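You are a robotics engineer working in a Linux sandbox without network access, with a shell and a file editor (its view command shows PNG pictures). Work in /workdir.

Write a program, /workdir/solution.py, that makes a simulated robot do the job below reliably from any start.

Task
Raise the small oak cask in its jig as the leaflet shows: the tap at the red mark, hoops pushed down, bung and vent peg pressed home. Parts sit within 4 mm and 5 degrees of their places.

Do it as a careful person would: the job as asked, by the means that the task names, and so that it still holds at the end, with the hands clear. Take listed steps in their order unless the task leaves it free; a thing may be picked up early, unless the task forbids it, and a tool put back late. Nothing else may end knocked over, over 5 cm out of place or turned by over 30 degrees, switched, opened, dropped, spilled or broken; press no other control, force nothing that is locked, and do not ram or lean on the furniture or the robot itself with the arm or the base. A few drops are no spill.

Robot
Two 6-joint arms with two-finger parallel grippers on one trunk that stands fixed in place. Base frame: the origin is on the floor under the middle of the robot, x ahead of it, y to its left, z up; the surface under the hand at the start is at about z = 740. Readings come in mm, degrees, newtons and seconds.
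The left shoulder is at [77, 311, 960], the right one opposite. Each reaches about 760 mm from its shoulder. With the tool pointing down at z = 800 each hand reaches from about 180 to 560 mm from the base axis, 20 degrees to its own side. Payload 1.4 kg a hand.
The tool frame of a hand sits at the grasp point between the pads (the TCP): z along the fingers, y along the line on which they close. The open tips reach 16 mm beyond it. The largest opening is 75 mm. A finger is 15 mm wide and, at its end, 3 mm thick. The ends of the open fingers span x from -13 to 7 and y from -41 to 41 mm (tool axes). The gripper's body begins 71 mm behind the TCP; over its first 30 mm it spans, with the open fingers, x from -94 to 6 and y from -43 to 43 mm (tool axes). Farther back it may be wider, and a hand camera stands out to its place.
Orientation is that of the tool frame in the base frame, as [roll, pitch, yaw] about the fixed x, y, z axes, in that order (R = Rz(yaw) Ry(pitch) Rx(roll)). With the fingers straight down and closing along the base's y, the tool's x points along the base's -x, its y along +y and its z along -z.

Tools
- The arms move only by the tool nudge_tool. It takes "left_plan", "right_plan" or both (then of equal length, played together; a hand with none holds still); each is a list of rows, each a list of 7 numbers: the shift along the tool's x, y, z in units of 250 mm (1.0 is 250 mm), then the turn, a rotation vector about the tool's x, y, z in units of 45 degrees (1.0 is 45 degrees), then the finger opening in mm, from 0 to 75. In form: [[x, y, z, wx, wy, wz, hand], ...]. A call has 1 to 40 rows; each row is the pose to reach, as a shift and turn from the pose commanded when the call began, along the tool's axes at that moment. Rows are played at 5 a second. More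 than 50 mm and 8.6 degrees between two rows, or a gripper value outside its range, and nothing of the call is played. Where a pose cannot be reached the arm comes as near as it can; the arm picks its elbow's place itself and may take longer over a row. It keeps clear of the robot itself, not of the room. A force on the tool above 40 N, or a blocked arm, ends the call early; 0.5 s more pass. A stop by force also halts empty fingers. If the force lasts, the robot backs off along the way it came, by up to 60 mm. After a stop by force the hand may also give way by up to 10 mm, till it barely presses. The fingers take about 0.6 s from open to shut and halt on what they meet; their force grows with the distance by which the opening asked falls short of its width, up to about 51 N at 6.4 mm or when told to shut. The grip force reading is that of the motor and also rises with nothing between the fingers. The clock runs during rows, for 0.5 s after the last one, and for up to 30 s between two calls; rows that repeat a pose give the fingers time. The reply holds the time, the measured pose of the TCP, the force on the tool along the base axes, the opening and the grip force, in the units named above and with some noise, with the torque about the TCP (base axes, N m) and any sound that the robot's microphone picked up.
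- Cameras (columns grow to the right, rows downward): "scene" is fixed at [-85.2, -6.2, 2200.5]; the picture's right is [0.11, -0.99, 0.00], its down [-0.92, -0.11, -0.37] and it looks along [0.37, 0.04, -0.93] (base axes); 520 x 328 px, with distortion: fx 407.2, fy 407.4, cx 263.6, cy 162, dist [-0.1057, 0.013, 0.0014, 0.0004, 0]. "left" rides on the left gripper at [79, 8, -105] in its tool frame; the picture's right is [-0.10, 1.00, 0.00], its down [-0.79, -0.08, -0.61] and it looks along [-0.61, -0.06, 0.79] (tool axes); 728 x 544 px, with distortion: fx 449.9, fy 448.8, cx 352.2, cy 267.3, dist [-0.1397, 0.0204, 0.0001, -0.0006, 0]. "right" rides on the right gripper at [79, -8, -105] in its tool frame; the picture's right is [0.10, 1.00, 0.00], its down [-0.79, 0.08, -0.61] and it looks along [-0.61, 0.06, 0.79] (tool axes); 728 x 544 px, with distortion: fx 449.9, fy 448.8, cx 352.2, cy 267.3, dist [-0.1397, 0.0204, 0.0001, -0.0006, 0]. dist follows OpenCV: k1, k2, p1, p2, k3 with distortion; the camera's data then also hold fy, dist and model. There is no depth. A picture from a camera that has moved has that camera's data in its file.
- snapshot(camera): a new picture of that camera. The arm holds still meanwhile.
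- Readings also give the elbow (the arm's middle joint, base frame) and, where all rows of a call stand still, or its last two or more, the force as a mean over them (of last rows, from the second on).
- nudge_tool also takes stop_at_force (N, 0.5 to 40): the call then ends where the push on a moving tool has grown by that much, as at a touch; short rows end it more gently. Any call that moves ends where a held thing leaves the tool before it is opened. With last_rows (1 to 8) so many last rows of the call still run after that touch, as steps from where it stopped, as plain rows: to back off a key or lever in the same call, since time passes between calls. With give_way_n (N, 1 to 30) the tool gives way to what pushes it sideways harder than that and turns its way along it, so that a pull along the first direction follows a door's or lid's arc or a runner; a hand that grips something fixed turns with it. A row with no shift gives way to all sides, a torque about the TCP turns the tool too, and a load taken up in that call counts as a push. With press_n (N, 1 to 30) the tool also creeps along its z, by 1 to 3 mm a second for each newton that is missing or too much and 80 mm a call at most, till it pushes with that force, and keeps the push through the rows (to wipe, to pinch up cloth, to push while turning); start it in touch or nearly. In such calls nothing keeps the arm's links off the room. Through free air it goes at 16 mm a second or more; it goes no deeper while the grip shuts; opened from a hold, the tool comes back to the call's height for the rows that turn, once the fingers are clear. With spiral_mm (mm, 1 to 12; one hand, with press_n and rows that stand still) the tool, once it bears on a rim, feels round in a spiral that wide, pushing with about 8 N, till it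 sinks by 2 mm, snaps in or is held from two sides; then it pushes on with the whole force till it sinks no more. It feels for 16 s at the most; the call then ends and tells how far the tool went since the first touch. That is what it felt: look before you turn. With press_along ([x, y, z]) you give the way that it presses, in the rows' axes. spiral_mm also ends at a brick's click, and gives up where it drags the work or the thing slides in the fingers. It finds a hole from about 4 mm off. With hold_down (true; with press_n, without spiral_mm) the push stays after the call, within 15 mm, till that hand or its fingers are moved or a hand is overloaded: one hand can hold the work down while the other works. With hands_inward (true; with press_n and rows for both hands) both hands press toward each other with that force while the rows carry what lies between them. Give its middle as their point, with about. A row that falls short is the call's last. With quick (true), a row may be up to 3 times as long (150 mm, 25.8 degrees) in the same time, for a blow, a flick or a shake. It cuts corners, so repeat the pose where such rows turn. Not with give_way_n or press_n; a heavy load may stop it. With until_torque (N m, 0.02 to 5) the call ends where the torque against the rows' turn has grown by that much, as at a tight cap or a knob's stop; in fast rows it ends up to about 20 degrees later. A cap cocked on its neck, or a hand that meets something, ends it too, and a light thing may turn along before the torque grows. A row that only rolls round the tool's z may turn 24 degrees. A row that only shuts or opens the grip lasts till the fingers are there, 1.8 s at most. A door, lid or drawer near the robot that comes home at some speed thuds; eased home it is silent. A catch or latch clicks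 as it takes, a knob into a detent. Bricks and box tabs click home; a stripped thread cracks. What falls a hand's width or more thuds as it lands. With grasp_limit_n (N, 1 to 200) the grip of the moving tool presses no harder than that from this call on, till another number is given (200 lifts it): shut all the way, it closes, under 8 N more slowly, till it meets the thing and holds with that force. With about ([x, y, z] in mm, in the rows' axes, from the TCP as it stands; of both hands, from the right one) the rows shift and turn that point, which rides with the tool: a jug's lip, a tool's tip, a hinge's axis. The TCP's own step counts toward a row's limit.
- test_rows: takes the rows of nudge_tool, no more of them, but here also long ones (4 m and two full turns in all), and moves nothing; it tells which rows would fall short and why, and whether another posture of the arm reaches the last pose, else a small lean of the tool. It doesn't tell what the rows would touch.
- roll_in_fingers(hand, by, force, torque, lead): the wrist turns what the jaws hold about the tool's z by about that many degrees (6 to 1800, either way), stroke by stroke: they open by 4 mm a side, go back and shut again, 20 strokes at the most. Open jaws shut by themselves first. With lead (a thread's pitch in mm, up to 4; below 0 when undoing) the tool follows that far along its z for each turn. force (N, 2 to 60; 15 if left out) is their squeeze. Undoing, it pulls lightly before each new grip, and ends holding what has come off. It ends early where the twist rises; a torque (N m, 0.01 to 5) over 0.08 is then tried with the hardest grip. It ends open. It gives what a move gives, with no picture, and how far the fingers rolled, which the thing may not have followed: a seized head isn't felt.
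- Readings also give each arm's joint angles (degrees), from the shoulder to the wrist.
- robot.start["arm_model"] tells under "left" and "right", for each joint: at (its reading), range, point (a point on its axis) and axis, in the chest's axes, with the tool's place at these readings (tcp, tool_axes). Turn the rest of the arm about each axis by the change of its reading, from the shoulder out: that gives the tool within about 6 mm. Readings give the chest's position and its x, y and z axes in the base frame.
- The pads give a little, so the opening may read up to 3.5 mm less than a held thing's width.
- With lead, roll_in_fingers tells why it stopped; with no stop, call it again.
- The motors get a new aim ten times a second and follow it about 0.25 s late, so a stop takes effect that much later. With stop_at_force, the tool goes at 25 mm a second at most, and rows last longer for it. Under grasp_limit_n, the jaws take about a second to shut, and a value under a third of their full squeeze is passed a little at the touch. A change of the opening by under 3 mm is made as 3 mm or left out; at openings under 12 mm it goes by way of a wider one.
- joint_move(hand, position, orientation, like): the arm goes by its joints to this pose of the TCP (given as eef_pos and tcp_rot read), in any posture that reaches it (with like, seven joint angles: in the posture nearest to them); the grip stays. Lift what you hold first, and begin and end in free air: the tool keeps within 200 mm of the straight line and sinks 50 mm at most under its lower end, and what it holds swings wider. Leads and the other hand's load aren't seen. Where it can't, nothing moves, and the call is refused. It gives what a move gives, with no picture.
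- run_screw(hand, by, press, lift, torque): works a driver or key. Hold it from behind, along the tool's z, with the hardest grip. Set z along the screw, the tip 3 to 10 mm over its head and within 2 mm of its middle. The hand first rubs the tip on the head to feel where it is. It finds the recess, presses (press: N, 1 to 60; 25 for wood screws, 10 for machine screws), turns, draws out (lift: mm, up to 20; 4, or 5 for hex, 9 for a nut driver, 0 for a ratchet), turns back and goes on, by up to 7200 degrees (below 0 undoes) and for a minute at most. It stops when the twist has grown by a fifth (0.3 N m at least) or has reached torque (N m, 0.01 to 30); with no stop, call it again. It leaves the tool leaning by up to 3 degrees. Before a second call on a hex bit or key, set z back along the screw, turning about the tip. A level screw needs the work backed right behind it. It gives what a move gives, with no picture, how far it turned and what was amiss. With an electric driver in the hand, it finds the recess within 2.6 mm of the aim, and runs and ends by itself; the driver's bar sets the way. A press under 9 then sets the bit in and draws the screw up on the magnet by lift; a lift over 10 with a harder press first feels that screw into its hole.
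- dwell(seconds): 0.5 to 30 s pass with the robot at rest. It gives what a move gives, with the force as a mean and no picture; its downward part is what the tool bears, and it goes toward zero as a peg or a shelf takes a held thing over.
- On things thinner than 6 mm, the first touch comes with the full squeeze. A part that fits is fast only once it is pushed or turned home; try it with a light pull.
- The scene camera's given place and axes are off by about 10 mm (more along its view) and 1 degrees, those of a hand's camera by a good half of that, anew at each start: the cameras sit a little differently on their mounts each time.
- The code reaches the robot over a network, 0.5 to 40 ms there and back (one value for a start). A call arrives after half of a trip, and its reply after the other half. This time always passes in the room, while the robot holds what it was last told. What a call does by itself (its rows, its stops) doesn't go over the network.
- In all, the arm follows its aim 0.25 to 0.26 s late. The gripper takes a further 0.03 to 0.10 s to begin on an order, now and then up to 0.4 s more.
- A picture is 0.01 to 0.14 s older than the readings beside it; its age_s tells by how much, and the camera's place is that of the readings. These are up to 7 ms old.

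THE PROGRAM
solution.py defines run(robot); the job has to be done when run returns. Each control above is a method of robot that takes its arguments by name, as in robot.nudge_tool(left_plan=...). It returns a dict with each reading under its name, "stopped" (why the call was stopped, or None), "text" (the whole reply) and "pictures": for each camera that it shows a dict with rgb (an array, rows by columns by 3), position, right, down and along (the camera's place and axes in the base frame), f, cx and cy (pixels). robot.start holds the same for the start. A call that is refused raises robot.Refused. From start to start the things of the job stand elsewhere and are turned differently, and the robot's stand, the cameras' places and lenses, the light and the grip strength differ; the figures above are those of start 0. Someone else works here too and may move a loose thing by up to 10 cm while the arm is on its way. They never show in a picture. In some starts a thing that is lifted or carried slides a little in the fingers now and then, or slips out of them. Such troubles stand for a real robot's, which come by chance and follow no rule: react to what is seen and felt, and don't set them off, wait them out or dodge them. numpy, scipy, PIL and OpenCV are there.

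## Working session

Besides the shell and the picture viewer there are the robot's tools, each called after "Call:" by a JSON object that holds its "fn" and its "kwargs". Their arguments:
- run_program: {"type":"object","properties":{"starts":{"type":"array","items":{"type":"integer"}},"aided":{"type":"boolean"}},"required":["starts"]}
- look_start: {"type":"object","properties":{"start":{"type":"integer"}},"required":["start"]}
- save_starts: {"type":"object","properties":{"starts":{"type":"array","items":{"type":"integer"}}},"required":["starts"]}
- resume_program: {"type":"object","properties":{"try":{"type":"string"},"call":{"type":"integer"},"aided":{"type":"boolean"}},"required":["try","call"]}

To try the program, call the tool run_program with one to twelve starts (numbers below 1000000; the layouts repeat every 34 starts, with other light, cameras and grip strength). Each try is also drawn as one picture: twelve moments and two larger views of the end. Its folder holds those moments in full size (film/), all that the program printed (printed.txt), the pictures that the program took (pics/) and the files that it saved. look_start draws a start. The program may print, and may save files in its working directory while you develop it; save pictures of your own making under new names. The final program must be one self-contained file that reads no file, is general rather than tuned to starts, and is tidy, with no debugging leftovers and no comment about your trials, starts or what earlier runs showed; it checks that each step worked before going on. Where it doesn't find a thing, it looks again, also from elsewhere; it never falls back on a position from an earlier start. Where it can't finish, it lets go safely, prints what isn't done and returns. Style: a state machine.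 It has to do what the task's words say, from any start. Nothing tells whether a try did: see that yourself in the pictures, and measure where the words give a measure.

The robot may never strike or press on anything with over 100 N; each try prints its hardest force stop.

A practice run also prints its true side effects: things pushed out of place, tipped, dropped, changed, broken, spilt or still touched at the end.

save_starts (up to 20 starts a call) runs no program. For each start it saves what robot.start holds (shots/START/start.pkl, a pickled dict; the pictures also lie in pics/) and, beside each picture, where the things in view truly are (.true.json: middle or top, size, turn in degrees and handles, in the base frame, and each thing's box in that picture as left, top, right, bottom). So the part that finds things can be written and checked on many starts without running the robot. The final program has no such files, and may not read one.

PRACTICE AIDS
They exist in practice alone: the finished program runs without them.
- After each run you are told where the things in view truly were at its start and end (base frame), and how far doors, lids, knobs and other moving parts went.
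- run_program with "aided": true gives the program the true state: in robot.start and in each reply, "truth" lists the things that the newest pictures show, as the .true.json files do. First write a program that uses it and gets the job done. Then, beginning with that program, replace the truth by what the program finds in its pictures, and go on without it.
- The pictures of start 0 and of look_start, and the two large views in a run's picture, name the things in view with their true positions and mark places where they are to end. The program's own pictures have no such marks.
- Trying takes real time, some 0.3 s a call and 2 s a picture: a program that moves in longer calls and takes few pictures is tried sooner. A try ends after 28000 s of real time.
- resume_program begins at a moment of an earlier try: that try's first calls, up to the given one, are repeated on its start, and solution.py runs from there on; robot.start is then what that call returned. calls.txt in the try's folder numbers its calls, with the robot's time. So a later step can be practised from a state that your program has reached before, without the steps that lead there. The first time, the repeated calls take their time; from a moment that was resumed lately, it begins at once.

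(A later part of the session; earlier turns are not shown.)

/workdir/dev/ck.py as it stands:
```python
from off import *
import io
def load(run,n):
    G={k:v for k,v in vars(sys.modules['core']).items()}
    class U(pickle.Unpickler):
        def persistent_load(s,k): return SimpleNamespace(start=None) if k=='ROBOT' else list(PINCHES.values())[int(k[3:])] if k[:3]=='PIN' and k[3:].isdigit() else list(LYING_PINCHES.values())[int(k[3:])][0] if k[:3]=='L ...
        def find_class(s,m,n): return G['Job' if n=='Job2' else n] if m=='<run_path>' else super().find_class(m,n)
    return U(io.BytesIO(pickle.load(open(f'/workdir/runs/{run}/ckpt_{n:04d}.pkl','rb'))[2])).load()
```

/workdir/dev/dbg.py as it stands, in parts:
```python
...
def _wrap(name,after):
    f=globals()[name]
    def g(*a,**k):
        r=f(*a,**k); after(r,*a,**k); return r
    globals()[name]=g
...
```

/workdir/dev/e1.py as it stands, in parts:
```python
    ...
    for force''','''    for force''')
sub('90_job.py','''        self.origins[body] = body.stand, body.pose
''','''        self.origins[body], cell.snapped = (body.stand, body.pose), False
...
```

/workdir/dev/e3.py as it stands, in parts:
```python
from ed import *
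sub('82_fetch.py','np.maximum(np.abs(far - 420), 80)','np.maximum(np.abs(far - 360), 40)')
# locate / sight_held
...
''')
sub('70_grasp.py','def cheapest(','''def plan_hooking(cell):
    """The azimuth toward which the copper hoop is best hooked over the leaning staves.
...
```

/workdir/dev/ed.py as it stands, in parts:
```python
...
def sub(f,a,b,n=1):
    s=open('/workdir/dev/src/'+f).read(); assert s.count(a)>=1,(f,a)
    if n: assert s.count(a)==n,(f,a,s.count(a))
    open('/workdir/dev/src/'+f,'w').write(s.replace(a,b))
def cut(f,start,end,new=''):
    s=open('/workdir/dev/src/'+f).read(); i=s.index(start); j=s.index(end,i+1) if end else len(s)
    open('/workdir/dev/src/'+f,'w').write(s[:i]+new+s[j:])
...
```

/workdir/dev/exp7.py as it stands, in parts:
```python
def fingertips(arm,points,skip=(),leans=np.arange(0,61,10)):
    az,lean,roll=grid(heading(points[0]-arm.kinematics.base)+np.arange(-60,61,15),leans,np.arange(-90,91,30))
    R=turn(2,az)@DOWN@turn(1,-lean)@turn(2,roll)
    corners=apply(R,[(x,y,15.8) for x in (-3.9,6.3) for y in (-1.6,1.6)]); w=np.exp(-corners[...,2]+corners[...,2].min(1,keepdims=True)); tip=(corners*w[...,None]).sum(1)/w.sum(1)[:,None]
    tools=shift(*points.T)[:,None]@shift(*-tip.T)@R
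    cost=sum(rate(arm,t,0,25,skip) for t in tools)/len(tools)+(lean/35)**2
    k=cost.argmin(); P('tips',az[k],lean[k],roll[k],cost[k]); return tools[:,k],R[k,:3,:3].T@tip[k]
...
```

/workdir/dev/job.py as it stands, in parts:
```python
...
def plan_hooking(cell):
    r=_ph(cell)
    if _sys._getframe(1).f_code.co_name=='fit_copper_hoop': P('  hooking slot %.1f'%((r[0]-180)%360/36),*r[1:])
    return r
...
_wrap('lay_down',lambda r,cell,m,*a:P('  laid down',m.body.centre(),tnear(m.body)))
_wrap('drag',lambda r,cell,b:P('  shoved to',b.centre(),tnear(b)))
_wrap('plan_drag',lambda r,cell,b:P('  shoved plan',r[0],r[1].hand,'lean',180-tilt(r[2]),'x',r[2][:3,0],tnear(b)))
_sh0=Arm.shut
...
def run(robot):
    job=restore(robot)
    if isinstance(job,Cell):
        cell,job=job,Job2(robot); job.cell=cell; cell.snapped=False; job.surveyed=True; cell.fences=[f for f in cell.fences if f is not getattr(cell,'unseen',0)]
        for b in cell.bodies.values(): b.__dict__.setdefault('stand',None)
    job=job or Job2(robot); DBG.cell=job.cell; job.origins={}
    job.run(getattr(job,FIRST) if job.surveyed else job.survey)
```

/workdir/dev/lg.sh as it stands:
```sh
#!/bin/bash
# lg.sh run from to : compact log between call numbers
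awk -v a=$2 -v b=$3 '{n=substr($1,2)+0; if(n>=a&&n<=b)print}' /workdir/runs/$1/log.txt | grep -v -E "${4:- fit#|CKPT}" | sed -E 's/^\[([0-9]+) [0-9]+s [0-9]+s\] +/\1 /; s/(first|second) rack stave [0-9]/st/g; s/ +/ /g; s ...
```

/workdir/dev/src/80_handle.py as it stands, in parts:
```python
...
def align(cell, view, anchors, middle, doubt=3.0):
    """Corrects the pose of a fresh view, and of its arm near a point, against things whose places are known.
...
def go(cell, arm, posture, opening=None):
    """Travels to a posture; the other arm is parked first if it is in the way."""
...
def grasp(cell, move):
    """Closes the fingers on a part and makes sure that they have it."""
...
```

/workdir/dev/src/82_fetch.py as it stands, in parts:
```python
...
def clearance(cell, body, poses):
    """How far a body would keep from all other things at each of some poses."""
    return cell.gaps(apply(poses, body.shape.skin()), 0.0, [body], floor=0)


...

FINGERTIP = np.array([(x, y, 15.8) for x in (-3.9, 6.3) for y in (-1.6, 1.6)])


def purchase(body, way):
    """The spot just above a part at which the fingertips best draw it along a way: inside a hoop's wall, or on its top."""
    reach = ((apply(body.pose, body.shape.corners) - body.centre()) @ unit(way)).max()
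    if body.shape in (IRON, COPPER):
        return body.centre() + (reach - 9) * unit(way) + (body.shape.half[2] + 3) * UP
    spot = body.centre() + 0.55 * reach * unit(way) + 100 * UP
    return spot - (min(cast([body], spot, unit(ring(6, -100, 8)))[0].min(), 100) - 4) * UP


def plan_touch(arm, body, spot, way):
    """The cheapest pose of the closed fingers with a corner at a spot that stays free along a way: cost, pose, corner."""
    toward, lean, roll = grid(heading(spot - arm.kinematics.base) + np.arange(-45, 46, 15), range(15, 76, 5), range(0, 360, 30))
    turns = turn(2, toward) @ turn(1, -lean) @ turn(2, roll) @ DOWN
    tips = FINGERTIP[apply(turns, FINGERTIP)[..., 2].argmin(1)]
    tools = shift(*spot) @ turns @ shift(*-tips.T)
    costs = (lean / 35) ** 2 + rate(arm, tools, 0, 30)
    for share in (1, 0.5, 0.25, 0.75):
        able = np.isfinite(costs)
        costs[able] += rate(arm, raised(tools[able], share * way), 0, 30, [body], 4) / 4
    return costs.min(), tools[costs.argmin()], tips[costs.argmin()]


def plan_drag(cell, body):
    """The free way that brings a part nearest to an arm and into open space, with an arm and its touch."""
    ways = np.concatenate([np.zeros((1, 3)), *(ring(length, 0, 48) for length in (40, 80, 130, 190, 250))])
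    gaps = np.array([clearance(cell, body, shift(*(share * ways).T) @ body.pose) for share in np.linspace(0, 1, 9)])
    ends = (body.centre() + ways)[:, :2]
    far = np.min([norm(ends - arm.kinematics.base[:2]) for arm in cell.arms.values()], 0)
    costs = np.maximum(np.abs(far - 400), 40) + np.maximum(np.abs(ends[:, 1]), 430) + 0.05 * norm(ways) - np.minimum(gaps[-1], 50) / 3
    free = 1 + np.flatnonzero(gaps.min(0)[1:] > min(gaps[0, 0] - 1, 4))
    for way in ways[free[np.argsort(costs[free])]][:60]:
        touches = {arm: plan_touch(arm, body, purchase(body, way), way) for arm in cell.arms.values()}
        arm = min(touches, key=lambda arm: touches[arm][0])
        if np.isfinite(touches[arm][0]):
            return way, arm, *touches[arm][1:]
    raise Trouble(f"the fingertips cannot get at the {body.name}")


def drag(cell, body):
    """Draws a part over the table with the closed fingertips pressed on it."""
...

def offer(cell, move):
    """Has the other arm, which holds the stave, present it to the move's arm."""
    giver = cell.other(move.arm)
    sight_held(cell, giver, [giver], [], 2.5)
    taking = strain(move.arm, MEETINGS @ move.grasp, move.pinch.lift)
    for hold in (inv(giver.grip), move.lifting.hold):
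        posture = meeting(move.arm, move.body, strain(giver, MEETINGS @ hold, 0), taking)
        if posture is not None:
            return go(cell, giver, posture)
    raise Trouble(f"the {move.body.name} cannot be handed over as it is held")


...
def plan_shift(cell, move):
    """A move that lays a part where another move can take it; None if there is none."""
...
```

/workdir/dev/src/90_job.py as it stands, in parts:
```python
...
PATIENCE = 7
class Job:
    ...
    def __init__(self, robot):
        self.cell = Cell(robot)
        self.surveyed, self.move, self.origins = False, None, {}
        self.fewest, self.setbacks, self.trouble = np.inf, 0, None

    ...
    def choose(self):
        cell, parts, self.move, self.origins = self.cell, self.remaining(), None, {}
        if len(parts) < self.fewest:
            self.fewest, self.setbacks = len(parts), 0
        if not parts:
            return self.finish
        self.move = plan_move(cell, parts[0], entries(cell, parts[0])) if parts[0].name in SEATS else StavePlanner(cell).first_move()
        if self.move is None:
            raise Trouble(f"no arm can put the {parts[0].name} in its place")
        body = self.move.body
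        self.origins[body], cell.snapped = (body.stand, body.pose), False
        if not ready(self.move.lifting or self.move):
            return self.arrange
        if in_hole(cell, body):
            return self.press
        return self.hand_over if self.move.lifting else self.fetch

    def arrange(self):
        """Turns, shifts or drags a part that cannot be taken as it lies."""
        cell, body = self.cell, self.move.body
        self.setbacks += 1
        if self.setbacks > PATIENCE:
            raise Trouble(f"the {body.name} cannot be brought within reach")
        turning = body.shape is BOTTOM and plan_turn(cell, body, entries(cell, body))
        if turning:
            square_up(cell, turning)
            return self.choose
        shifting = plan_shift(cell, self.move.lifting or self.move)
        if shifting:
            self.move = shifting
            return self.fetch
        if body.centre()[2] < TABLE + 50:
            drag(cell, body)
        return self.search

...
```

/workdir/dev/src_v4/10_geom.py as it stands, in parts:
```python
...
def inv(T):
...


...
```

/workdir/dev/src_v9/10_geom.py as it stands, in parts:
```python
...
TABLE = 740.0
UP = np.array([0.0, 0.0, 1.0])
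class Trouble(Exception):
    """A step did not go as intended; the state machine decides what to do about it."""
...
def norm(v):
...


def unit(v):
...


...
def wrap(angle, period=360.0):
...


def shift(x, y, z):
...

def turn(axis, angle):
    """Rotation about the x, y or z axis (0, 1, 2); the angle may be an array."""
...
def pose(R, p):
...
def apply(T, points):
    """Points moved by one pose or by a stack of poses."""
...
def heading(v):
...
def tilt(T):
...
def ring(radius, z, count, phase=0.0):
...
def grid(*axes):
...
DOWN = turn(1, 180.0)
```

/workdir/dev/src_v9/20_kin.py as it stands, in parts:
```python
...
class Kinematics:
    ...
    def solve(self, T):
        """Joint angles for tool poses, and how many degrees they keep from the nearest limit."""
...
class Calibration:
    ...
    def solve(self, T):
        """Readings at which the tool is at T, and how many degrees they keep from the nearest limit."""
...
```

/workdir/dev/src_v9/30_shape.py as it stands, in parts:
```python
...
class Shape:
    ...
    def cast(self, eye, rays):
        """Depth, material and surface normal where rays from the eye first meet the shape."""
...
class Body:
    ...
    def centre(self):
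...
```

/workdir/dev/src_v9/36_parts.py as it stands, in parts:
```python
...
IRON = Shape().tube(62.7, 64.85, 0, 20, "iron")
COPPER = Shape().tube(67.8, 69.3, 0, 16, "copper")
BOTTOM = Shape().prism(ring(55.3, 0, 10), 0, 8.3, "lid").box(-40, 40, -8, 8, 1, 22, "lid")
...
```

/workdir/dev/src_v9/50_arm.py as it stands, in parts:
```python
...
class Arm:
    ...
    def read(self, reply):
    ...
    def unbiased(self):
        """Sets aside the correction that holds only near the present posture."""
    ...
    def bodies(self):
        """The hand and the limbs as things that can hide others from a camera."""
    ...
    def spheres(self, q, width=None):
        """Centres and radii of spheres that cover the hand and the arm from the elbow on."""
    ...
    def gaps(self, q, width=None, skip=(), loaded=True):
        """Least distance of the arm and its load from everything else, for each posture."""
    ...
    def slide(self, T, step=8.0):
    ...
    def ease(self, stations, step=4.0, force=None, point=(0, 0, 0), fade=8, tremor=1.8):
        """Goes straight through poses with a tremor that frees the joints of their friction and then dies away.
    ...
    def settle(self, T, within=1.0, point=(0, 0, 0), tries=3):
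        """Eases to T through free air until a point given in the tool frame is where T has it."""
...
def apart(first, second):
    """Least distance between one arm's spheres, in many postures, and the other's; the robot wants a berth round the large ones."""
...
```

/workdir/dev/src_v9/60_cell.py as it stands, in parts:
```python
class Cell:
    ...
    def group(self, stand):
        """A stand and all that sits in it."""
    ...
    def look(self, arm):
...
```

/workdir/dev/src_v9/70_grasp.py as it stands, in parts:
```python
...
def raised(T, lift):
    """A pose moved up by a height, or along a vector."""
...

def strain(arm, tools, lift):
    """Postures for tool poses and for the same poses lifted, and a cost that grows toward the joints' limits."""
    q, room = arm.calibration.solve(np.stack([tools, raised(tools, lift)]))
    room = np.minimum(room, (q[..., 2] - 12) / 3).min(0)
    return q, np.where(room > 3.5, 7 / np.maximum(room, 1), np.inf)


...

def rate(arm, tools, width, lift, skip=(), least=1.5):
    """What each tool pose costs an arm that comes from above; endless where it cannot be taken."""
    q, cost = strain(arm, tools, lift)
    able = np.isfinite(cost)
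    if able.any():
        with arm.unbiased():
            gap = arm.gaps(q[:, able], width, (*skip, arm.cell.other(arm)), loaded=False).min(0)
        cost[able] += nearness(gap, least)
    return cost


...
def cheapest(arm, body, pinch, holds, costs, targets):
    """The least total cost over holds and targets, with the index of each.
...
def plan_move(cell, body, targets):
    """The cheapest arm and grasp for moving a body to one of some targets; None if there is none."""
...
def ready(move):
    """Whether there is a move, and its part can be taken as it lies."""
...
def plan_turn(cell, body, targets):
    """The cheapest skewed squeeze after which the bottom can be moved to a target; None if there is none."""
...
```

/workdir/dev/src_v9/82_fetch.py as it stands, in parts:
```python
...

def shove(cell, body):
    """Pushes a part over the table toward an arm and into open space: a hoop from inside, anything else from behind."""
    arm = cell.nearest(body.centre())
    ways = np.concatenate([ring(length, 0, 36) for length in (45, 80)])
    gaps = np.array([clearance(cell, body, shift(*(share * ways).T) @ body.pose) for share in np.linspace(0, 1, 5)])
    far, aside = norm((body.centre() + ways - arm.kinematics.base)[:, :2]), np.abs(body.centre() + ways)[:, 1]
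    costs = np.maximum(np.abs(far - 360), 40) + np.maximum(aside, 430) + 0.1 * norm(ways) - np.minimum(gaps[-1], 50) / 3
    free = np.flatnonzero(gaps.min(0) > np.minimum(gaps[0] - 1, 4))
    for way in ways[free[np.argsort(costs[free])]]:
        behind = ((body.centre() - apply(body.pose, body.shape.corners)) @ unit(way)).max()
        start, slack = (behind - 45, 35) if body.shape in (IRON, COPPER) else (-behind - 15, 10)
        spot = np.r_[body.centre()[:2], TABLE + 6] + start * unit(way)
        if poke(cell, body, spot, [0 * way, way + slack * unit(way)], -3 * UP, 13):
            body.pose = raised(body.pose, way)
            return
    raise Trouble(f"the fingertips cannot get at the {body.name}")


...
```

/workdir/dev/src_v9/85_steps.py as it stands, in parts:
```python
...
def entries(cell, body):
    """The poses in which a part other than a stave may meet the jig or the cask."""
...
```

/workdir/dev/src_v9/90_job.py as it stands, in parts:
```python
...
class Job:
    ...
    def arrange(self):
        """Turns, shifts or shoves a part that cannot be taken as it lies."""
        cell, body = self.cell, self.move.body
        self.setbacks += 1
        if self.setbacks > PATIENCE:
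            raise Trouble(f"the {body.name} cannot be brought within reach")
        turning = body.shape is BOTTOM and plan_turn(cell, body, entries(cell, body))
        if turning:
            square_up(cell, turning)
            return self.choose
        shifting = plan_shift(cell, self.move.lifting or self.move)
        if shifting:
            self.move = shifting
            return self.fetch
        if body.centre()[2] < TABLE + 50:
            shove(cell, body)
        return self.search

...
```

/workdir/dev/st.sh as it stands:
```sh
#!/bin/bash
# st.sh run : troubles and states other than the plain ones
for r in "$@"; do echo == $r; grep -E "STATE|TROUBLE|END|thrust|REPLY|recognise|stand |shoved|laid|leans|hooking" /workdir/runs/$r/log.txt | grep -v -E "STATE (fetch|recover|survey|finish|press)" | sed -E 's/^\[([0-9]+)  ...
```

```bash
cd /workdir/dev; cat > t53.py <<'E'
from ck import *
for run,n in (('050_start42',87),('050_start52',88),('050_start40',90)):
    job=load(run,n); cell=job.cell; b=cell.bodies['bottom']; c=b.centre(); print(run,c)
    toward,lean,roll=grid(range(-70,71,5),range(20,80,4),range(0,360,10))
    turns=turn(2,toward)@turn(1,-lean)@turn(2,roll)@DOWN
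    for name,off,w in (('bar +y end',[0,25,0],45),('behind bar end',[0,-47,1],0),('behind rim',[0,-64,-6],0),('hook +y end',[14,30,2],0)):
      for arm in cell.arms.values():
        tools=shift(*(c+off))@turns@shift(-1.2,0,-15.8)
        q,room=arm.calibration.solve(tools)
        for el in (22.5,14):
            ok=np.flatnonzero((room>2)&(q[:,2]>el))
            if not len(ok): continue
            with arm.unbiased():
                P,R=arm.spheres(q[ok],w); big=R>12; g=cell.gaps(P[:,big],R[big],[])
            ok=ok[g>2]
            if not len(ok): continue
            t=np.degrees(np.arcsin(np.abs(turns[ok,2,1]))); sk=wrap(heading(turns[ok,:,1]),180)
            if w:
                m=np.abs(sk)<=62
                if m.any(): k=np.flatnonzero(m)[np.argmin(t[m])]; print('  ',name,arm.hand,'elbow>',el,'min tilt',t[k].round(),'skew',sk[k].round(),'toward',toward[ok[k]],'lean',lean[ok[k]],'roll',roll[ok[k]])
            else: print('  ',name,arm.hand,'elbow>',el,len(ok),'leans',lean[ok].min(),lean[ok].max(),'toward',toward[ok].min(),toward[ok].max())
E
python t53.py
```

```text
050_start42 [728.26  24.46 750.82]
   bar +y end left elbow> 14 min tilt 37.0 skew 9.0 toward -45.0 lean 52.0 roll 310.0
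   behind bar end left elbow> 14 18 leans 56.0 60.0 toward -50.0 0.0
   behind bar end right elbow> 22.5 79 leans 48.0 60.0 toward -5.0 55.0
   behind bar end right elbow> 14 128 leans 48.0 60.0 toward -10.0 55.0
   behind rim right elbow> 22.5 96 leans 48.0 60.0 toward -10.0 55.0
   behind rim right elbow> 14 140 leans 44.0 60.0 toward -10.0 55.0
   hook +y end left elbow> 22.5 15 leans 52.0 60.0 toward -50.0 0.0
   hook +y end left elbow> 14 41 leans 48.0 60.0 toward -55.0 10.0
050_start52 [711.34  62.88 750.69]
   bar +y end left elbow> 22.5 min tilt 22.0 skew 29.0 toward -40.0 lean 48.0 roll 330.0
   bar +y end left elbow> 14 min tilt 22.0 skew 19.0 toward -50.0 lean 48.0 roll 330.0
   behind bar end left elbow> 22.5 188 leans 44.0 60.0 toward -65.0 15.0
   behind bar end left elbow> 14 256 leans 40.0 64.0 toward -70.0 15.0
   behind bar end right elbow> 22.5 50 leans 48.0 60.0 toward -5.0 60.0
   behind bar end right elbow> 14 78 leans 48.0 60.0 toward -5.0 60.0
   behind rim left elbow> 22.5 71 leans 48.0 56.0 toward -60.0 10.0
   behind rim left elbow> 14 115 leans 44.0 56.0 toward -60.0 10.0
   behind rim right elbow> 22.5 43 leans 48.0 56.0 toward -5.0 55.0
   behind rim right elbow> 14 71 leans 44.0 56.0 toward -10.0 55.0
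   hook +y end left elbow> 22.5 359 leans 40.0 68.0 toward -70.0 30.0
   hook +y end left elbow> 14 452 leans 36.0 68.0 toward -70.0 30.0
050_start40 [697.41  51.3  750.87]
   bar +y end left elbow> 22.5 min tilt 20.0 skew 27.0 toward -40.0 lean 44.0 roll 330.0
   bar +y end left elbow> 14 min tilt 14.0 skew 35.0 toward -40.0 lean 44.0 roll 340.0
   behind bar end left elbow> 22.5 234 leans 40.0 60.0 toward -70.0 20.0
   behind bar end left elbow> 14 307 leans 40.0 60.0 toward -70.0 20.0
   behind bar end right elbow> 22.5 244 leans 40.0 64.0 toward -10.0 70.0
   behind bar end right elbow> 14 317 leans 36.0 64.0 toward -10.0 70.0
   behind rim left elbow> 22.5 123 leans 44.0 56.0 toward -65.0 10.0
   behind rim left elbow> 14 179 leans 40.0 56.0 toward -65.0 15.0
   behind rim right elbow> 22.5 267 leans 36.0 60.0 toward -15.0 70.0
   behind rim right elbow> 14 356 leans 36.0 60.0 toward -15.0 70.0
   hook +y end left elbow> 22.5 362 leans 36.0 64.0 toward -70.0 30.0
   hook +y end left elbow> 14 457 leans 36.0 64.0 toward -70.0 30.0
```

```bash
cd /workdir/dev; python - <<'E'
from ed import *
cut('82_fetch.py','FINGERTIP = np.array','def offer(cell, move):','''FINGERTIP = np.array([(x, y, 15.8) for x in (-3.9, 6.3) for y in (-1.6, 1.6)])
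FLANK = np.array([1.2, 0.0, 9.0])


def purchases(body, along):
    """Where fingertips that move along a direction meet a part squarely: inside a hoop, else behind its rim or grip."""
    for height in (5, 13):
        eye = np.r_[body.centre()[:2], TABLE + height] - 120 * along * (body.shape not in (IRON, COPPER))
        depth, _, normal = cast([body], eye, along[None])
        if depth[0] < 200 and unit(normal[0, :2]) @ along[:2] < -0.88:
            yield eye + depth[0] * along


def plan_touch(arm, body, wall, way):
    """The cheapest pose from which the closed fingers can push a wall along a way: its cost, itself, and their way."""
    toward, lean, roll, slack = grid(heading(wall - arm.kinematics.base) + np.arange(-45, 46, 15), range(12, 65, 4),
                                     range(0, 360, 30), (14, 24, 38))
    turns = turn(2, toward) @ turn(1, -lean) @ turn(2, roll) @ DOWN
    touching = np.c_[apply(turns, [FLANK])[:, 0, :2], apply(turns, FINGERTIP)[..., 2].min(1)]
    tools = shift(*(wall - touching - slack[:, None] * unit(way)).T) @ turns
    ways = way + (slack[:, None] - 4) * unit(way)
    costs = (lean / 35) ** 2 + slack / 20 + strain(arm, shift(*ways.T) @ tools, 30)[1]
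    for share, skip in ((0, []), (1, [body]), (0.5, [body])):
        able = np.argsort(costs)[:min(600, np.isfinite(costs).sum())]
        tools, ways, costs = tools[able], ways[able], costs[able]
        costs += rate(arm, shift(*(share * ways).T) @ tools, 0, 30, skip)
    return min(zip(costs, tools, ways), key=lambda touch: touch[0], default=(np.inf,))


def plan_shove(cell, body):
    """The free way that brings a part nearest to an arm and into open space; the arm, its first pose and its own way."""
    ways = np.concatenate([ring(length, 0, 36) for length in (25, 50, 90)])
    gaps = np.array([clearance(cell, body, shift(*(share * ways).T) @ body.pose) for share in np.linspace(0, 1, 5)])
    ends = (body.centre() + ways)[:, :2]
    far = np.min([norm(ends - arm.kinematics.base[:2]) for arm in cell.arms.values()], 0)
    costs = np.maximum(np.abs(far - 400), 50) + np.maximum(np.abs(ends[:, 1]), 430) - np.minimum(gaps[-1], 50) / 8
    free = np.flatnonzero(gaps.min(0) > np.minimum(gaps[0] - 3, 4))
    for way in ways[free[np.argsort(costs[free])]]:
        touches = [(arm, *plan_touch(arm, body, wall, way)) for wall in purchases(body, unit(way)) for arm in cell.arms.values()]
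        arm, cost, *touch = min(touches, key=lambda touch: touch[1], default=(None, np.inf))
        if np.isfinite(cost):
            return way, arm, *touch
    raise Trouble(f"the fingertips cannot get at the {body.name}")


def shove(cell, body):
    """Moves a part over the table with the closed fingertips."""
    way, arm, tool, stroke = plan_shove(cell, body)
    go(cell, arm, arm.calibration.solve(raised(tool, 30))[0], 0)
    align(cell, cell.look(arm), cell.group(body.stand) or [body], apply(tool, FLANK), 3.0)
    arm.settle(tool, 2.0, FLANK, 2)
    for share in (0, 1):
        arm.ease(raised(tool, share * stroke - 3 * UP), 3.0, share * unit(way) - 1.5 * UP, FLANK, 3, 1.6)
    body.pose = raised(body.pose, way)
    arm.ease(raised(tool, stroke - 6 * unit(way)), 5.0, fade=0)
    arm.slide(raised(arm.tool(), 30))


''')
sub('90_job.py','drag(cell, body)','shove(cell, body)')
sub('90_job.py','Turns, shifts or drags','Turns, shifts or shoves')
sub('90_job.py','''        self.setbacks += 1
        if self.setbacks > PATIENCE:
''','''        self.arranged += 1
        if self.arranged > 2 * PATIENCE:
''')
sub('90_job.py','self.fewest, self.setbacks, self.trouble = np.inf, 0, None','self.fewest, self.setbacks, self.arranged, self.trouble = np.inf, 0, 0, None')
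sub('90_job.py','self.fewest, self.setbacks = len(parts), 0','self.fewest, self.setbacks, self.arranged = len(parts), 0, 0')
s=open('job.py').read()
s=s.replace("_wrap('drag'","_wrap('shove'").replace("_wrap('plan_drag'","_wrap('plan_shove'").replace("DBG.cell=job.cell; job.origins={}","DBG.cell=job.cell; job.origins={}; job.__dict__.setdefault('arranged',0)")
open('job.py','w').write(s)
E
cat > t51.py <<'E'
from ck import *
def arrange(cell,b,turns=True):
    for k in range(9):
        t=time.time()
        m=plan_move(cell,b,entries(cell,b))
        if ready(m): print('  ready',m.arm.hand,round(m.cost,1),b.centre()); return True
        if m is None: print('  NO MOVE'); return
        tm=b.shape is BOTTOM and plan_turn(cell,b,entries(cell,b)); sh=plan_shift(cell,m)
        if sh: print('  shift',sh.arm.hand,round(sh.cost,1)); return True
        if tm and turns: print('  turn'); b.pose=b.pose@tm.grasp@inv(tm.hold); continue
        try: way,arm,tool,stroke=plan_shove(cell,b)
        except Trouble as e: print(e); return
        print('  turn',bool(tm),'shove',way[:2].round(),arm.hand,'lean',(180-tilt(tool)).round(),'x',tool[:3,0],'spot',(apply(tool,FLANK)-b.centre()).round(),round(time.time()-t,1))
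        b.pose=raised(b.pose,way)
if __name__=='__main__':
  for run,n in (('050_start40',90),('050_start52',88),('050_start42',87),('050_start38',92),('050_start51',87)):
    job=load(run,n); cell=job.cell; b=cell.bodies['bottom']; J=cell.bodies['jig'].pose
    print(run,'bottom',b.centre(),heading(b.pose[:,0]).round(),'jig',J[:2,3])
    arrange(cell,b,False)
E
python t51.py
```

```text
050_start40 bottom [697.41  51.3  750.87] 90.0 jig [547.35  91.24]
  turn False shove [ 0. 90.] left lean 52.0 x [ 0.31  0.86 -0.39] spot [  0. -54.   9.] 0.8
  turn True shove [ 0. 90.] left lean 40.0 x [0.53 0.85 0.  ] spot [  0. -54.   8.] 0.9
  turn True shove [-89.  16.] left lean 36.0 x [0.36 0.93 0.  ] spot [22. -4.  9.] 0.8
  turn True shove [-89.  16.] left lean 24.0 x [-0.1 -1.  -0. ] spot [22. -4.  9.] 1.4
  ready left 1.7 [520.14 262.55 750.87]
050_start52 bottom [711.34  62.88 750.69] 88.0 jig [547.64  89.64]
  turn False shove [ 0. 90.] left lean 56.0 x [ 0.31  0.85 -0.41] spot [  0. -54.   9.] 0.7
  turn True shove [-31.  85.] left lean 52.0 x [ 0.19  0.9  -0.39] spot [ 23. -63.   2.] 0.7
  turn True shove [-89.  16.] left lean 32.0 x [ 0.16 -0.99 -0.  ] spot [22. -4.  9.] 0.9
  turn True shove [-85.  31.] left lean 20.0 x [ 0.09  1.   -0.  ] spot [21. -8.  9.] 1.5
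  ready left 1.7 [507.35 283.86 750.69]
050_start42 bottom [728.26  24.46 750.82] 91.0 jig [574.59  90.4 ]
  turn False shove [ 4. 25.] right lean 56.0 x [-0.14  0.99  0.  ] spot [-10. -54.   7.] 1.1
  turn False shove [ -9. -23.] left lean 56.0 x [ 0.21  0.89 -0.41] spot [23. 63.  1.] 1.4
  turn False shove [ 0. 25.] right lean 56.0 x [-0.14  0.99  0.  ] spot [  0. -54.   7.] 1.1
  turn False shove [13. 22.] right lean 60.0 x [ 0.37 -0.82 -0.43] spot [-34. -59.   1.] 1.6
  turn False shove [16. 89.] left lean 60.0 x [ 0.53  0.73 -0.43] spot [-10. -54.   9.] 1.2
  turn False shove [ 0. 90.] left lean 60.0 x [ 0.21  0.88 -0.43] spot [  0. -54.   9.] 1.7
  turn False shove [-49.   9.] left lean 52.0 x [0.33 0.94 0.  ] spot [32. -6.  8.] 1.0
  turn True shove [-89.  16.] left lean 36.0 x [ 0.2  -0.98 -0.  ] spot [22. -4.  9.] 0.8
  turn True shove [-58.  69.] left lean 24.0 x [ 0.15 -0.99 -0.  ] spot [ 44. -53.   1.] 1.1
050_start38 bottom [717.7   84.72 750.78] 93.0 jig [543.5  133.92]
  turn False shove [-16.  89.] left lean 56.0 x [ 0.28  0.87 -0.41] spot [  9. -53.   9.] 0.7
  turn True shove [-16.  89.] left lean 48.0 x [ 0.13  0.92 -0.37] spot [  9. -53.  10.] 0.9
  turn True shove [-78.  45.] left lean 44.0 x [ 0.17 -0.99 -0.  ] spot [ 58. -33.   0.] 0.8
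  turn True shove [-90.   0.] left lean 20.0 x [-0.01  1.   -0.  ] spot [22.  0.  9.] 1.5
  ready left 1.6 [518.5  306.99 750.78]
050_start51 bottom [711.78 145.56 750.76] 82.0 jig [554.21 147.12]
  turn False shove [-9. 49.] left lean 52.0 x [ 0.2   0.9  -0.39] spot [ 12. -66.   2.] 0.7
  turn True shove [ 0. 90.] left lean 40.0 x [0.47 0.88 0.  ] spot [  0. -54.   8.] 1.0
  turn True shove [-89.  16.] left lean 36.0 x [0.28 0.96 0.  ] spot [22. -4.  9.] 0.8
  turn True shove [-89.  16.] left lean 24.0 x [ 0.  1. -0.] spot [22. -4.  9.] 1.4
  ready left 1.7 [525.83 316.06 750.76]
```

```bash
cd /workdir/dev; python - <<'E'
from ed import *
sub('70_grasp.py','''def strain(arm, tools, lift):
    """Postures for tool poses and for the same poses lifted, and a cost that grows toward the joints' limits."""
    q, room = arm.calibration.solve(np.stack([tools, raised(tools, lift)]))
    room = np.minimum(room, (q[..., 2] - 12) / 3).min(0)
''','''def strain(arm, tools, lift, stretch=False):
    """Postures for tool poses and for the same poses lifted, and a cost that grows toward the joints' limits.

    Fine work needs a bent elbow; otherwise the arm may stretch.
    """
    q, room = arm.calibration.solve(np.stack([tools, raised(tools, lift)]))
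    room = np.minimum(room, (q[..., 2] - (5 if stretch else 12)) / 3).min(0)
''')
sub('70_grasp.py','''def rate(arm, tools, width, lift, skip=(), least=1.5):''','''def rate(arm, tools, width, lift, skip=(), least=1.5, stretch=False):''')
sub('70_grasp.py','''    q, cost = strain(arm, tools, lift)
''','''    q, cost = strain(arm, tools, lift, stretch)
''')
cut('82_fetch.py','def plan_touch(','def shove(cell','''def plan_touch(arm, body, wall, way):
    """The cheapest pose from which the closed fingers can push a wall along a way: its cost, itself, and their stroke."""
    toward, lean, roll, slack = grid(heading(wall - arm.kinematics.base) + np.arange(-45, 46, 15), range(12, 67, 3),
                                     range(0, 360, 15), (11, 22, 36))
    turns = turn(2, toward) @ turn(1, -lean) @ turn(2, roll) @ DOWN
    touching = np.c_[apply(turns, [FLANK])[:, 0, :2], apply(turns, FINGERTIP)[..., 2].min(1)]
    tools = shift(*(wall - touching - slack[:, None] * unit(way)).T) @ turns
    strokes = way + (slack[:, None] - 4) * unit(way)
    costs = (lean / 35) ** 2 + slack / 20 + sum(strain(arm, shift(*(k * strokes).T) @ tools, 30, True)[1] for k in (0, 1))
    for share, skip in ((0, []), (1, [body]), (0.5, [body])):
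        able = np.argsort(costs)[:min(1500, np.isfinite(costs).sum())]
        tools, strokes, costs = tools[able], strokes[able], costs[able]
        costs += rate(arm, shift(*(share * strokes).T) @ tools, 0, 30, skip, stretch=True)
    return min(zip(costs, tools, strokes), key=lambda touch: touch[0], default=(np.inf, None, None))


def plan_shove(cell, body):
    """The free way that brings a part nearest to an arm and into open space; with it the arm, its pose and its stroke."""
    ways = np.concatenate([ring(length, 0, 36) for length in (22, 36, 56, 90)])
    gaps = np.array([clearance(cell, body, shift(*(share * ways).T) @ body.pose) for share in np.linspace(0, 1, 5)])
    ends = (body.centre() + ways)[:, :2]
    far = np.min([norm(ends - arm.kinematics.base[:2]) for arm in cell.arms.values()], 0)
    costs = np.maximum(np.abs(far - 400), 50) + np.maximum(np.abs(ends[:, 1]), 430) - np.minimum(gaps[-1], 50) / 8
    free = np.flatnonzero(gaps.min(0) > np.minimum(gaps[0] - 3, 4))
    for way in ways[free[np.argsort(costs[free])]]:
        for wall in purchases(body, unit(way)):
            touches = {arm: plan_touch(arm, body, wall, way) for arm in cell.arms.values()}
            arm = min(touches, key=lambda arm: touches[arm][0])
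            if np.isfinite(touches[arm][0]):
                return way, arm, *touches[arm][1:]
    raise Trouble(f"the fingertips cannot get at the {body.name}")


''')
E
python t51.py
```

```text
050_start40 bottom [697.41  51.3  750.87] 90.0 jig [547.35  91.24]
  turn False shove [ 0. 90.] left lean 54.0 x [ 0.55  0.73 -0.4 ] spot [  0. -66.   1.] 0.9
  turn True shove [ 0. 90.] left lean 45.0 x [ 0.38  0.91 -0.18] spot [  0. -66.   1.] 1.2
  turn True shove [-89.  16.] left lean 51.0 x [-0.02 -0.98 -0.2 ] spot [ 63. -11.   1.] 1.0
  turn True shove [-89.  16.] left lean 33.0 x [ 0.14  0.98 -0.14] spot [ 63. -11.   1.] 1.9
  ready left 1.7 [520.14 262.55 750.87]
050_start52 bottom [711.34  62.88 750.69] 88.0 jig [547.64  89.64]
  turn False shove [ 0. 90.] left lean 54.0 x [ 0.32  0.86 -0.4 ] spot [  0. -66.   1.] 1.1
  turn True shove [-31.  85.] left lean 51.0 x [ 0.36  0.91 -0.2 ] spot [ 22. -60.   1.] 1.0
  turn True shove [-89.  16.] left lean 48.0 x [ 0.19  0.96 -0.19] spot [ 63. -11.   1.] 1.2
  turn True shove [-85.  31.] left lean 30.0 x [ 0.14  0.98 -0.13] spot [ 62. -23.   2.] 1.9
  ready left 1.7 [507.35 283.86 750.69]
050_start42 bottom [728.26  24.46 750.82] 91.0 jig [574.59  90.4 ]
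  turn False shove [ 0. 22.] right lean 57.0 x [ 0.3  -0.86 -0.42] spot [  0. -77.   1.] 3.3
  turn False shove [10. 55.] left lean 60.0 x [ 0.55  0.71 -0.43] spot [-11. -62.   9.] 3.4
  turn False shove [-16.  89.] left lean 60.0 x [ 0.28  0.86 -0.43] spot [ 11. -62.   9.] 0.9
  turn True shove [-31.  85.] left lean 51.0 x [ 0.31  0.93 -0.2 ] spot [ 22. -60.   1.] 0.9
  turn True shove [-89.  16.] left lean 45.0 x [ 0.12  0.98 -0.18] spot [ 64. -11.   1.] 1.1
  turn True shove [-56.   0.] left lean 33.0 x [ 0.06  0.99 -0.14] spot [64.  0.  1.] 1.8
  ready left 3.1 [546.94 290.44 750.82]
050_start38 bottom [717.7   84.72 750.78] 93.0 jig [543.5  133.92]
  turn False shove [-16.  89.] left lean 57.0 x [ 0.3   0.86 -0.42] spot [ 11. -64.   1.] 0.8
  turn True shove [-16.  89.] left lean 45.0 x [ 0.33  0.93 -0.18] spot [ 11. -64.   1.] 1.4
  turn True shove [-78.  45.] left lean 45.0 x [-0.02 -0.98 -0.18] spot [ 55. -32.   1.] 1.3
  turn True shove [-90.   0.] left lean 33.0 x [ 0.03  0.99 -0.14] spot [64.  0.  1.] 2.0
  ready left 1.6 [518.5  306.99 750.78]
050_start51 bottom [711.78 145.56 750.76] 82.0 jig [554.21 147.12]
  turn False shove [-10.  55.] left lean 51.0 x [ 0.2   0.9  -0.39] spot [ 11. -63.   2.] 0.9
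  turn True shove [ 0. 90.] left lean 39.0 x [0.48 0.88 0.  ] spot [  0. -64.   1.] 1.1
  turn True shove [-89.  16.] left lean 51.0 x [ 0.12  0.97 -0.2 ] spot [ 63. -11.   1.] 1.0
  turn True shove [-89.  16.] left lean 33.0 x [ 0.04 -0.99 -0.14] spot [ 63. -11.   2.] 1.9
  ready left 1.7 [524.79 321.96 750.76]
```

```bash
cd /workdir/dev; for r in 050_start37 050_start46; do grep -n "copper" /workdir/runs/$r/log.txt | grep -E "STATE|picked" | head -3 | cut -c1-150; ./st.sh $r | tail -22 | cut -c1-200; done; ls /workdir/runs/050_start37 /workdir/runs/050_start46 | grep ckpt | tr '\n' ' '
```

```text
413:[481 990s 74s] STATE fetch copper hoop right pinch  lean 20 from None slot None
420:[491 1011s 74s]   picked copper hoop right w 2.60 q [ -4.3  54.7  61.7  55.7 -17.8 104.7]
508 leans [2. 0.8 0.4 1.2 0.6 0.4 4. 1.4 0.8 1.6] 1000002101 clarity [6. 6. 0. 3. 1. 4. 1. 5. 6. 7.]
511 leans [2. 0.8 1. 0.8 0. 0.6 2.6 1.8 0.6 0.] 1000002101 clarity [4. 5. 5. 4. 4. 4. 4. 4. 4. -0.]
523 hooking slot 6.8 [4. 11. 0.] [-2. -1. 0.]
523 TROUBLE place 2 Trouble('the right arm cannot follow a straight way')
524 STATE inspect
527 leans [1.2 0.6 0.8 1.6 0.8 0.8 2.4 1.4 0.4 1.2] 1000002101 clarity [4. 4. 4. 0. 1. 5. 3. 7. 9. 7.]
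530 leans [2.4 0.8 1. 0.2 0. 0. 2. 1.6 0.6 1.6] 1000002101 clarity [5. 5. 4. 6. 6. 5. 3. 3. 8. 6.]
542 hooking slot 5.8 [7. 4. 0.] [-2. 0. 0.]
542 TROUBLE place 3 Trouble('the right arm cannot follow a straight way')
542 TROUBLE recover 4 Trouble('the copper hoop cannot be set down as it is held')
542 STATE inspect
546 leans [2. 0.6 0.2 1. 0.4 0.4 4.2 1.4 0.6 1.6] 1000002101 clarity [6. 5. 0. 2. 1. 4. 1. 5. 7. 7.]
549 leans [2. 0.8 0.8 0.8 0. 0.6 2. 1.6 0.6 0.] 1000002101 clarity [4. 4. 5. 4. 4. 4. 5. 4. 4. -0.]
561 hooking slot 6.2 [5. 8. 0.] [-3. -1. 0.]
561 TROUBLE place 5 Trouble('the right arm cannot follow a straight way')
561 STATE inspect
565 leans [1.4 0.6 0.6 0.4 0.4 0.4 2.2 1.6 0.8 1.4] 1000002101 clarity [4. 5. 4. 4. 4. 5. 5. 6. 9. 7.]
575 hooking slot 5.8 [9. 5. 0.] [-2. 0. 0.]
575 TROUBLE place 6 Trouble('the right arm cannot follow a straight way')
576 TROUBLE recover 7 Trouble('the copper hoop cannot be set down as it is held')
576 STATE give_up
579 END ['copper hoop', 'second iron hoop', 'head', 'bung', 'peg']
444:[509 1060s 78s] STATE fetch copper hoop right pinch  lean 20 from None slot None
451:[520 1084s 79s]   picked copper hoop right w 2.80 q [   7.3   62.4   47.    65.3   18.9 -101.1]
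462:[544 1142s 84s] STATE fetch copper hoop right pinch  lean 20 from None slot None
604 recognise True 5 0 [567.2 -275. 748.9] tilt 0.31 z [-0. 0. 1.] x [1. 0. 0.] ('copper hoop', ([5., 3., -1.]), -68.0, 0)
615 REPLY nudge_tool stopped in row 7 (right hand): the held thing left the tool; the commanded pose is now the measured one []
615 TROUBLE fetch 4 Trouble('the copper hoop has slipped out of the fingers')
617 STATE search
630 recognise True 3 6 [567. -270.7 747.8] tilt 1.07 z [-0. 0. 1.] x [1. 0. 0.] ('copper hoop', ([3., 8., 0.]), -61.0, 0)
648 REPLY nudge_tool None ['right hand out of reach, approached as far as the arm can: row 3 (row 3: the arm would meet the other arm; short by 5.0 mm and 1.0 degrees)']
649 REPLY nudge_tool None ['right hand out of reach, approached as far as the arm can: row 1 (row 1: the arm would meet the other arm; short by 17.0 mm and 2.0 degrees)']
653 hooking slot 7.2 [2. 13. 0.] [1. -2. 0.]
653 TROUBLE place 5 Trouble('the right arm cannot follow a straight way')
653 STATE inspect
658 leans [0.6 0.4 2.6 0.8 1.8 0.6 0.4 4. 0.6 0.6] 0000100400 clarity [5. 5. 0. 4. 5. 4. 3. 5. 8. 6.]
661 leans [0. 1.6 0.2 0. 1.4 0. 0.6 4.6 0.6 0.] 0000100400 clarity [-0. 4. 5. 4. 3. -0. 3. 3. 3. -0.]
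675 hooking slot 7.8 [-2. 13. 0.] [1. -2. 0.]
675 TROUBLE place 6 Trouble('the right arm cannot follow a straight way')
682 laid down [570. -270. 748.] ('copper hoop', ([5., 2., 0.]), -57.0, 0)
682 STATE search
695 recognise True 3 6 [569.3 -270.8 747.1] tilt 1.17 z [-0. 0. 1.] x [1. 0. 0.] ('copper hoop', ([6., 3., 1.]), -57.0, 0)
720 hooking slot 7.8 [-2. 13. 0.] [1. -2. 0.]
720 TROUBLE place 7 Trouble('the right arm cannot follow a straight way')
720 STATE give_up
726 laid down [570. -270. 748.] ('copper hoop', ([4., 2., 0.]), -53.0, 0)
728 END ['copper hoop', 'second iron hoop', 'head', 'bung', 'peg']
ckpt_0060.pkl ckpt_0087.pkl ckpt_0102.pkl ckpt_0133.pkl ckpt_0166.pkl ckpt_0198.pkl ckpt_0233.pkl ckpt_0264.pkl ckpt_0297.pkl ckpt_0331.pkl ckpt_0372.pkl ckpt_0407.pkl ckpt_0440.pkl ckpt_0481.pkl ckpt_0060.pkl ckpt_0085.pkl ckpt_0100.pkl ckpt_0130.pkl ckpt_0162.pkl ckpt_0195.pkl ckpt_0233.pkl ckpt_0266.pkl ckpt_0299.pkl ckpt_0333.pkl ckpt_0376.pkl ckpt_0419.pkl ckpt_0464.pkl ckpt_0509.pkl ckpt_0544.pkl ckpt_0605.pkl ckpt_0631.pkl ckpt_0696.pkl 
```

```bash
cd /workdir/dev; ./lg.sh 050_start37 490 508 " fit#|CKPT" 170 | head -24; ./lg.sh 050_start46 631 653 " fit#|CKPT" 170; cat > t54.py <<'E'
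from ck import *
for run,n in (('050_start37',481),('050_start46',631)):
    job=load(run,n); cell=job.cell; b=cell.bodies['copper hoop']; J=cell.bodies['jig'].pose
    m=plan_move(cell,b,entries(cell,b)); arm=m.arm; T=entries(cell,b)
    cost,_,k=cheapest(arm,b,m.pinch,m.hold[None],np.zeros(1),T); tg=T[k]; az,hooked,drawn=plan_hooking(cell)
    print(run,J[:2,3],arm.hand,m.cost,cost,'az',az,hooked,'fingers',heading((tg@m.hold)[:3,3]-tg[:3,3]),'tool z',(tg@m.hold)[:3,2])
    side=turn(2,az-heading(tg[:,0]))
    for nm,at in (('plain',tg),('up',raised(tg,30)),('hook13',raised(tg,hooked)@side@shift(0,0,13)@turn(1,8)@inv(side)),('drawn',raised(tg,drawn)@side@turn(1,8)@inv(side))):
        print('  ',nm,*arm.calibration.solve(at@m.hold))
E
python t54.py
```

```text
491 picked copper hoop right w 2.60 q [-4.3 54.7 61.7 55.7 -17.8 104.7]
494 watch from [-188.2 124.3 187.9]
498 locate copper hoop 0.92/0.62/164 [-0.7 -10. 193.8] [-0.3 0.3] 38.70
500 steer [0.3 -0.2 0.6]
504 locate copper hoop 0.96/0.58/165 [-1.6 0.8 178.] [-0.2 -0.2] 39.90
504 hooking slot 5.8 [9. 5. 0.] [-3. 0. 0.]
504 TROUBLE place 1 Trouble('the right arm cannot follow a straight way')
504 STATE recover
504 STATE inspect
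506 watch from [-188.6 123.7 218.1]
508 leans [2. 0.8 0.4 1.2 0.6 0.4 4. 1.4 0.8 1.6] 1000002101 clarity [6. 6. 0. 3. 1. 4. 1. 5. 6. 7.]
631 DONE copper hoop None ('copper hoop', array([3., 8., 0.]), -61.0, 0) 0000100400
631 STATE fetch copper hoop right pinch lean 20 from None slot None
634 locate copper hoop 0.97/0.89/94
637 locate copper hoop 0.97/0.84/85
638 reached copper hoop right lean 20 skew 0 err [-0.3 0.2 0.]
639 shut 2.80
641 picked copper hoop right w 2.80 q [14.6 45.7 78.6 52.2 19.3 -95.]
643 watch from [5.1 225.9 112.9]
647 locate copper hoop 0.96/0.68/155 [-9. 1.6 197.] [-0.6 -0.4] 51.30
648 REPLY nudge_tool None ['right hand out of reach, approached as far as the arm can: row 3 (row 3: the arm would meet the other arm; short by 5.0 mm and 1.0 degrees)']
649 REPLY nudge_tool None ['right hand out of reach, approached as far as the arm can: row 1 (row 1: the arm would meet the other arm; short by 17.0 mm and 2.0 degrees)']
649 steer [-3.4 5.1 6.9]
653 locate copper hoop 0.94/0.65/155 [-5.7 0.4 185.1] [-0.2 0.4] 50.70
653 hooking slot 7.2 [2. 13. 0.] [1. -2. 0.]
653 TROUBLE place 5 Trouble('the right arm cannot follow a straight way')
653 STATE recover
653 STATE inspect
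050_start37 [481.15  84.33] right 2.683818356875801 1.453542774892081 az 27 [9. 5. 0.] fingers -156.5871013841845 tool z [-0.12  0.32 -0.94]
   plain [ 35.53  47.34  42.07  81.39 -18.34 104.59] 13.404575200996234
   up [ 35.52  47.87  34.3   88.64 -18.34 104.58] 6.364762517776342
   hook13 [ 35.04  67.9   -1.17 112.29 -19.4  104.08] -18.231793340752414
   drawn [ 35.35  61.98  12.59 104.33 -19.42 104.41] -9.327742802217088
050_start46 [485.72  88.52] right 2.4133791482652747 1.3704099261800555 az 81 [ 2. 13.  0.] fingers -113.77920570181045 tool z [ 0.32 -0.12 -0.94]
   plain [  49.43   46.12   44.35   80.91   17.72 -109.05] 8.936068609120042
   up [  49.41   46.62   36.66   88.11   17.72 -109.07] 6.892839372045671
   hook13 [  51.6    67.75   -0.37  111.73   21.91 -107.04] -16.728573328652402
   drawn [  50.61   57.23   22.82   98.63   21.92 -108.11] -3.6265073178803107
```

```bash
cd /workdir/dev; grep -c "meet the other arm" /workdir/runs/0[45]*/log.txt | grep -v ":0"; grep "meet the other" /workdir/runs/050_start46/log.txt | cut -c1-40 | tr '\n' ' '; sed -n '640,650p' /workdir/runs/050_start46/calls.txt | cut -c1-200; cat > t55.py <<'E'
from ck import *
job=load('050_start46',631); cell=job.cell
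fits,log,_=pickle.load(open('/workdir/runs/050_start46/fits.pkl','rb'))
last={}
for e in log:
    if e[0]=='play': last[e[1]]=e[3]
    if e[0]=='ease':
        last[e[2]]=e[5]
        if e[1] in (648,649,671,716) or e[2]=='right' and e[7]=='copper hoop' and e[1]>521:
            R,L=cell.arms['right'],cell.arms['left']; a=R.spheres(e[4][None],3); b=L.spheres(last['left'],75)
            d=cdist(a[0][0],b[0])-a[1][:,None]-b[1]; i,j=np.unravel_index(d.argmin(),d.shape)
            print(e[1],'apart',apart(a,b).round(),'raw',d.min().round(),'R sphere',apply(inv(R.tool(e[4])),a[0][0][i]).round(),a[1][i],'L',apply(inv(L.tool(last['left'])),b[0][j]).round(),b[1][j],'tcp dist',norm(R.tool(e[4])[:3,3]-L.tool(last['left'])[:3,3]).round(),'err',norm(R.tool(e[4])[:3,3]-R.tool(e[5])[:3,3]).round())
E
python t55.py
```

```text
/workdir/runs/048_start47/log.txt:5
/workdir/runs/050_start46/log.txt:5
[561 1181s 86s] REPLY nudge_tool None [' [578 1233s 88s] REPLY nudge_tool None [' [579 1234s 88s] REPLY nudge_tool None [' [648 1402s 99s] REPLY nudge_tool None [' [649 1402s 99s] REPLY nudge_tool None [' 640 1381.8 s nudge_tool
641 1382.9 s nudge_tool
642 1390.5 s nudge_tool
643 1398.0 s nudge_tool
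644 1399.0 s dwell
645 1399.0 s snapshot
646 1400.0 s dwell
647 1400.1 s snapshot
648 1402.0 s nudge_tool
649 1402.7 s nudge_tool
650 1403.7 s dwell
553 apart [489.] raw 509.0 R sphere [ -63.  308. -304.] 46.0 L [ 183.    5. -290.] 46.0 tcp dist 767.0 err 4.0
581 apart [308.] raw 314.0 R sphere [ -85.    0. -166.] 42.0 L [-3. 39. 15.] 1.3 tcp dist 531.0 err 3.0
640 apart [464.] raw 468.0 R sphere [ -85.    0. -166.] 42.0 L [ -5. -49. -58.] 11.85 tcp dist 723.0 err 3.0
648 apart [42.] raw 62.0 R sphere [ -42.   -1. -165.] 42.0 L [-83.  32. -75.] 16.0 tcp dist 167.0 err 9.0
649 apart [42.] raw 62.0 R sphere [ -42.   -1. -165.] 42.0 L [-83.  32. -75.] 16.0 tcp dist 167.0 err 9.0
670 apart [74.] raw 84.0 R sphere [-44. -32. -75.] 16.0 L [ 6. 39. 15.] 1.3 tcp dist 193.0 err 8.0
671 apart [74.] raw 84.0 R sphere [-44. -32. -75.] 16.0 L [ 6. 39. 15.] 1.3 tcp dist 193.0 err 7.0
678 apart [314.] raw 324.0 R sphere [ -85.   -0. -166.] 42.0 L [ 6. 39. 15.] 1.3 tcp dist 561.0 err 2.0
707 apart [469.] raw 473.0 R sphere [ -85.    0. -166.] 42.0 L [ -5. -49. -58.] 11.85 tcp dist 728.0 err 5.0
715 apart [73.] raw 83.0 R sphere [-44. -32. -75.] 16.0 L [ 6. 39. 15.] 1.3 tcp dist 192.0 err 6.0
716 apart [73.] raw 83.0 R sphere [-44. -32. -75.] 16.0 L [ 6. 39. 15.] 1.3 tcp dist 192.0 err 3.0
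722 apart [313.] raw 323.0 R sphere [ -85.    0. -166.] 42.0 L [ 6. 39. 15.] 1.3 tcp dist 560.0 err 3.0
```

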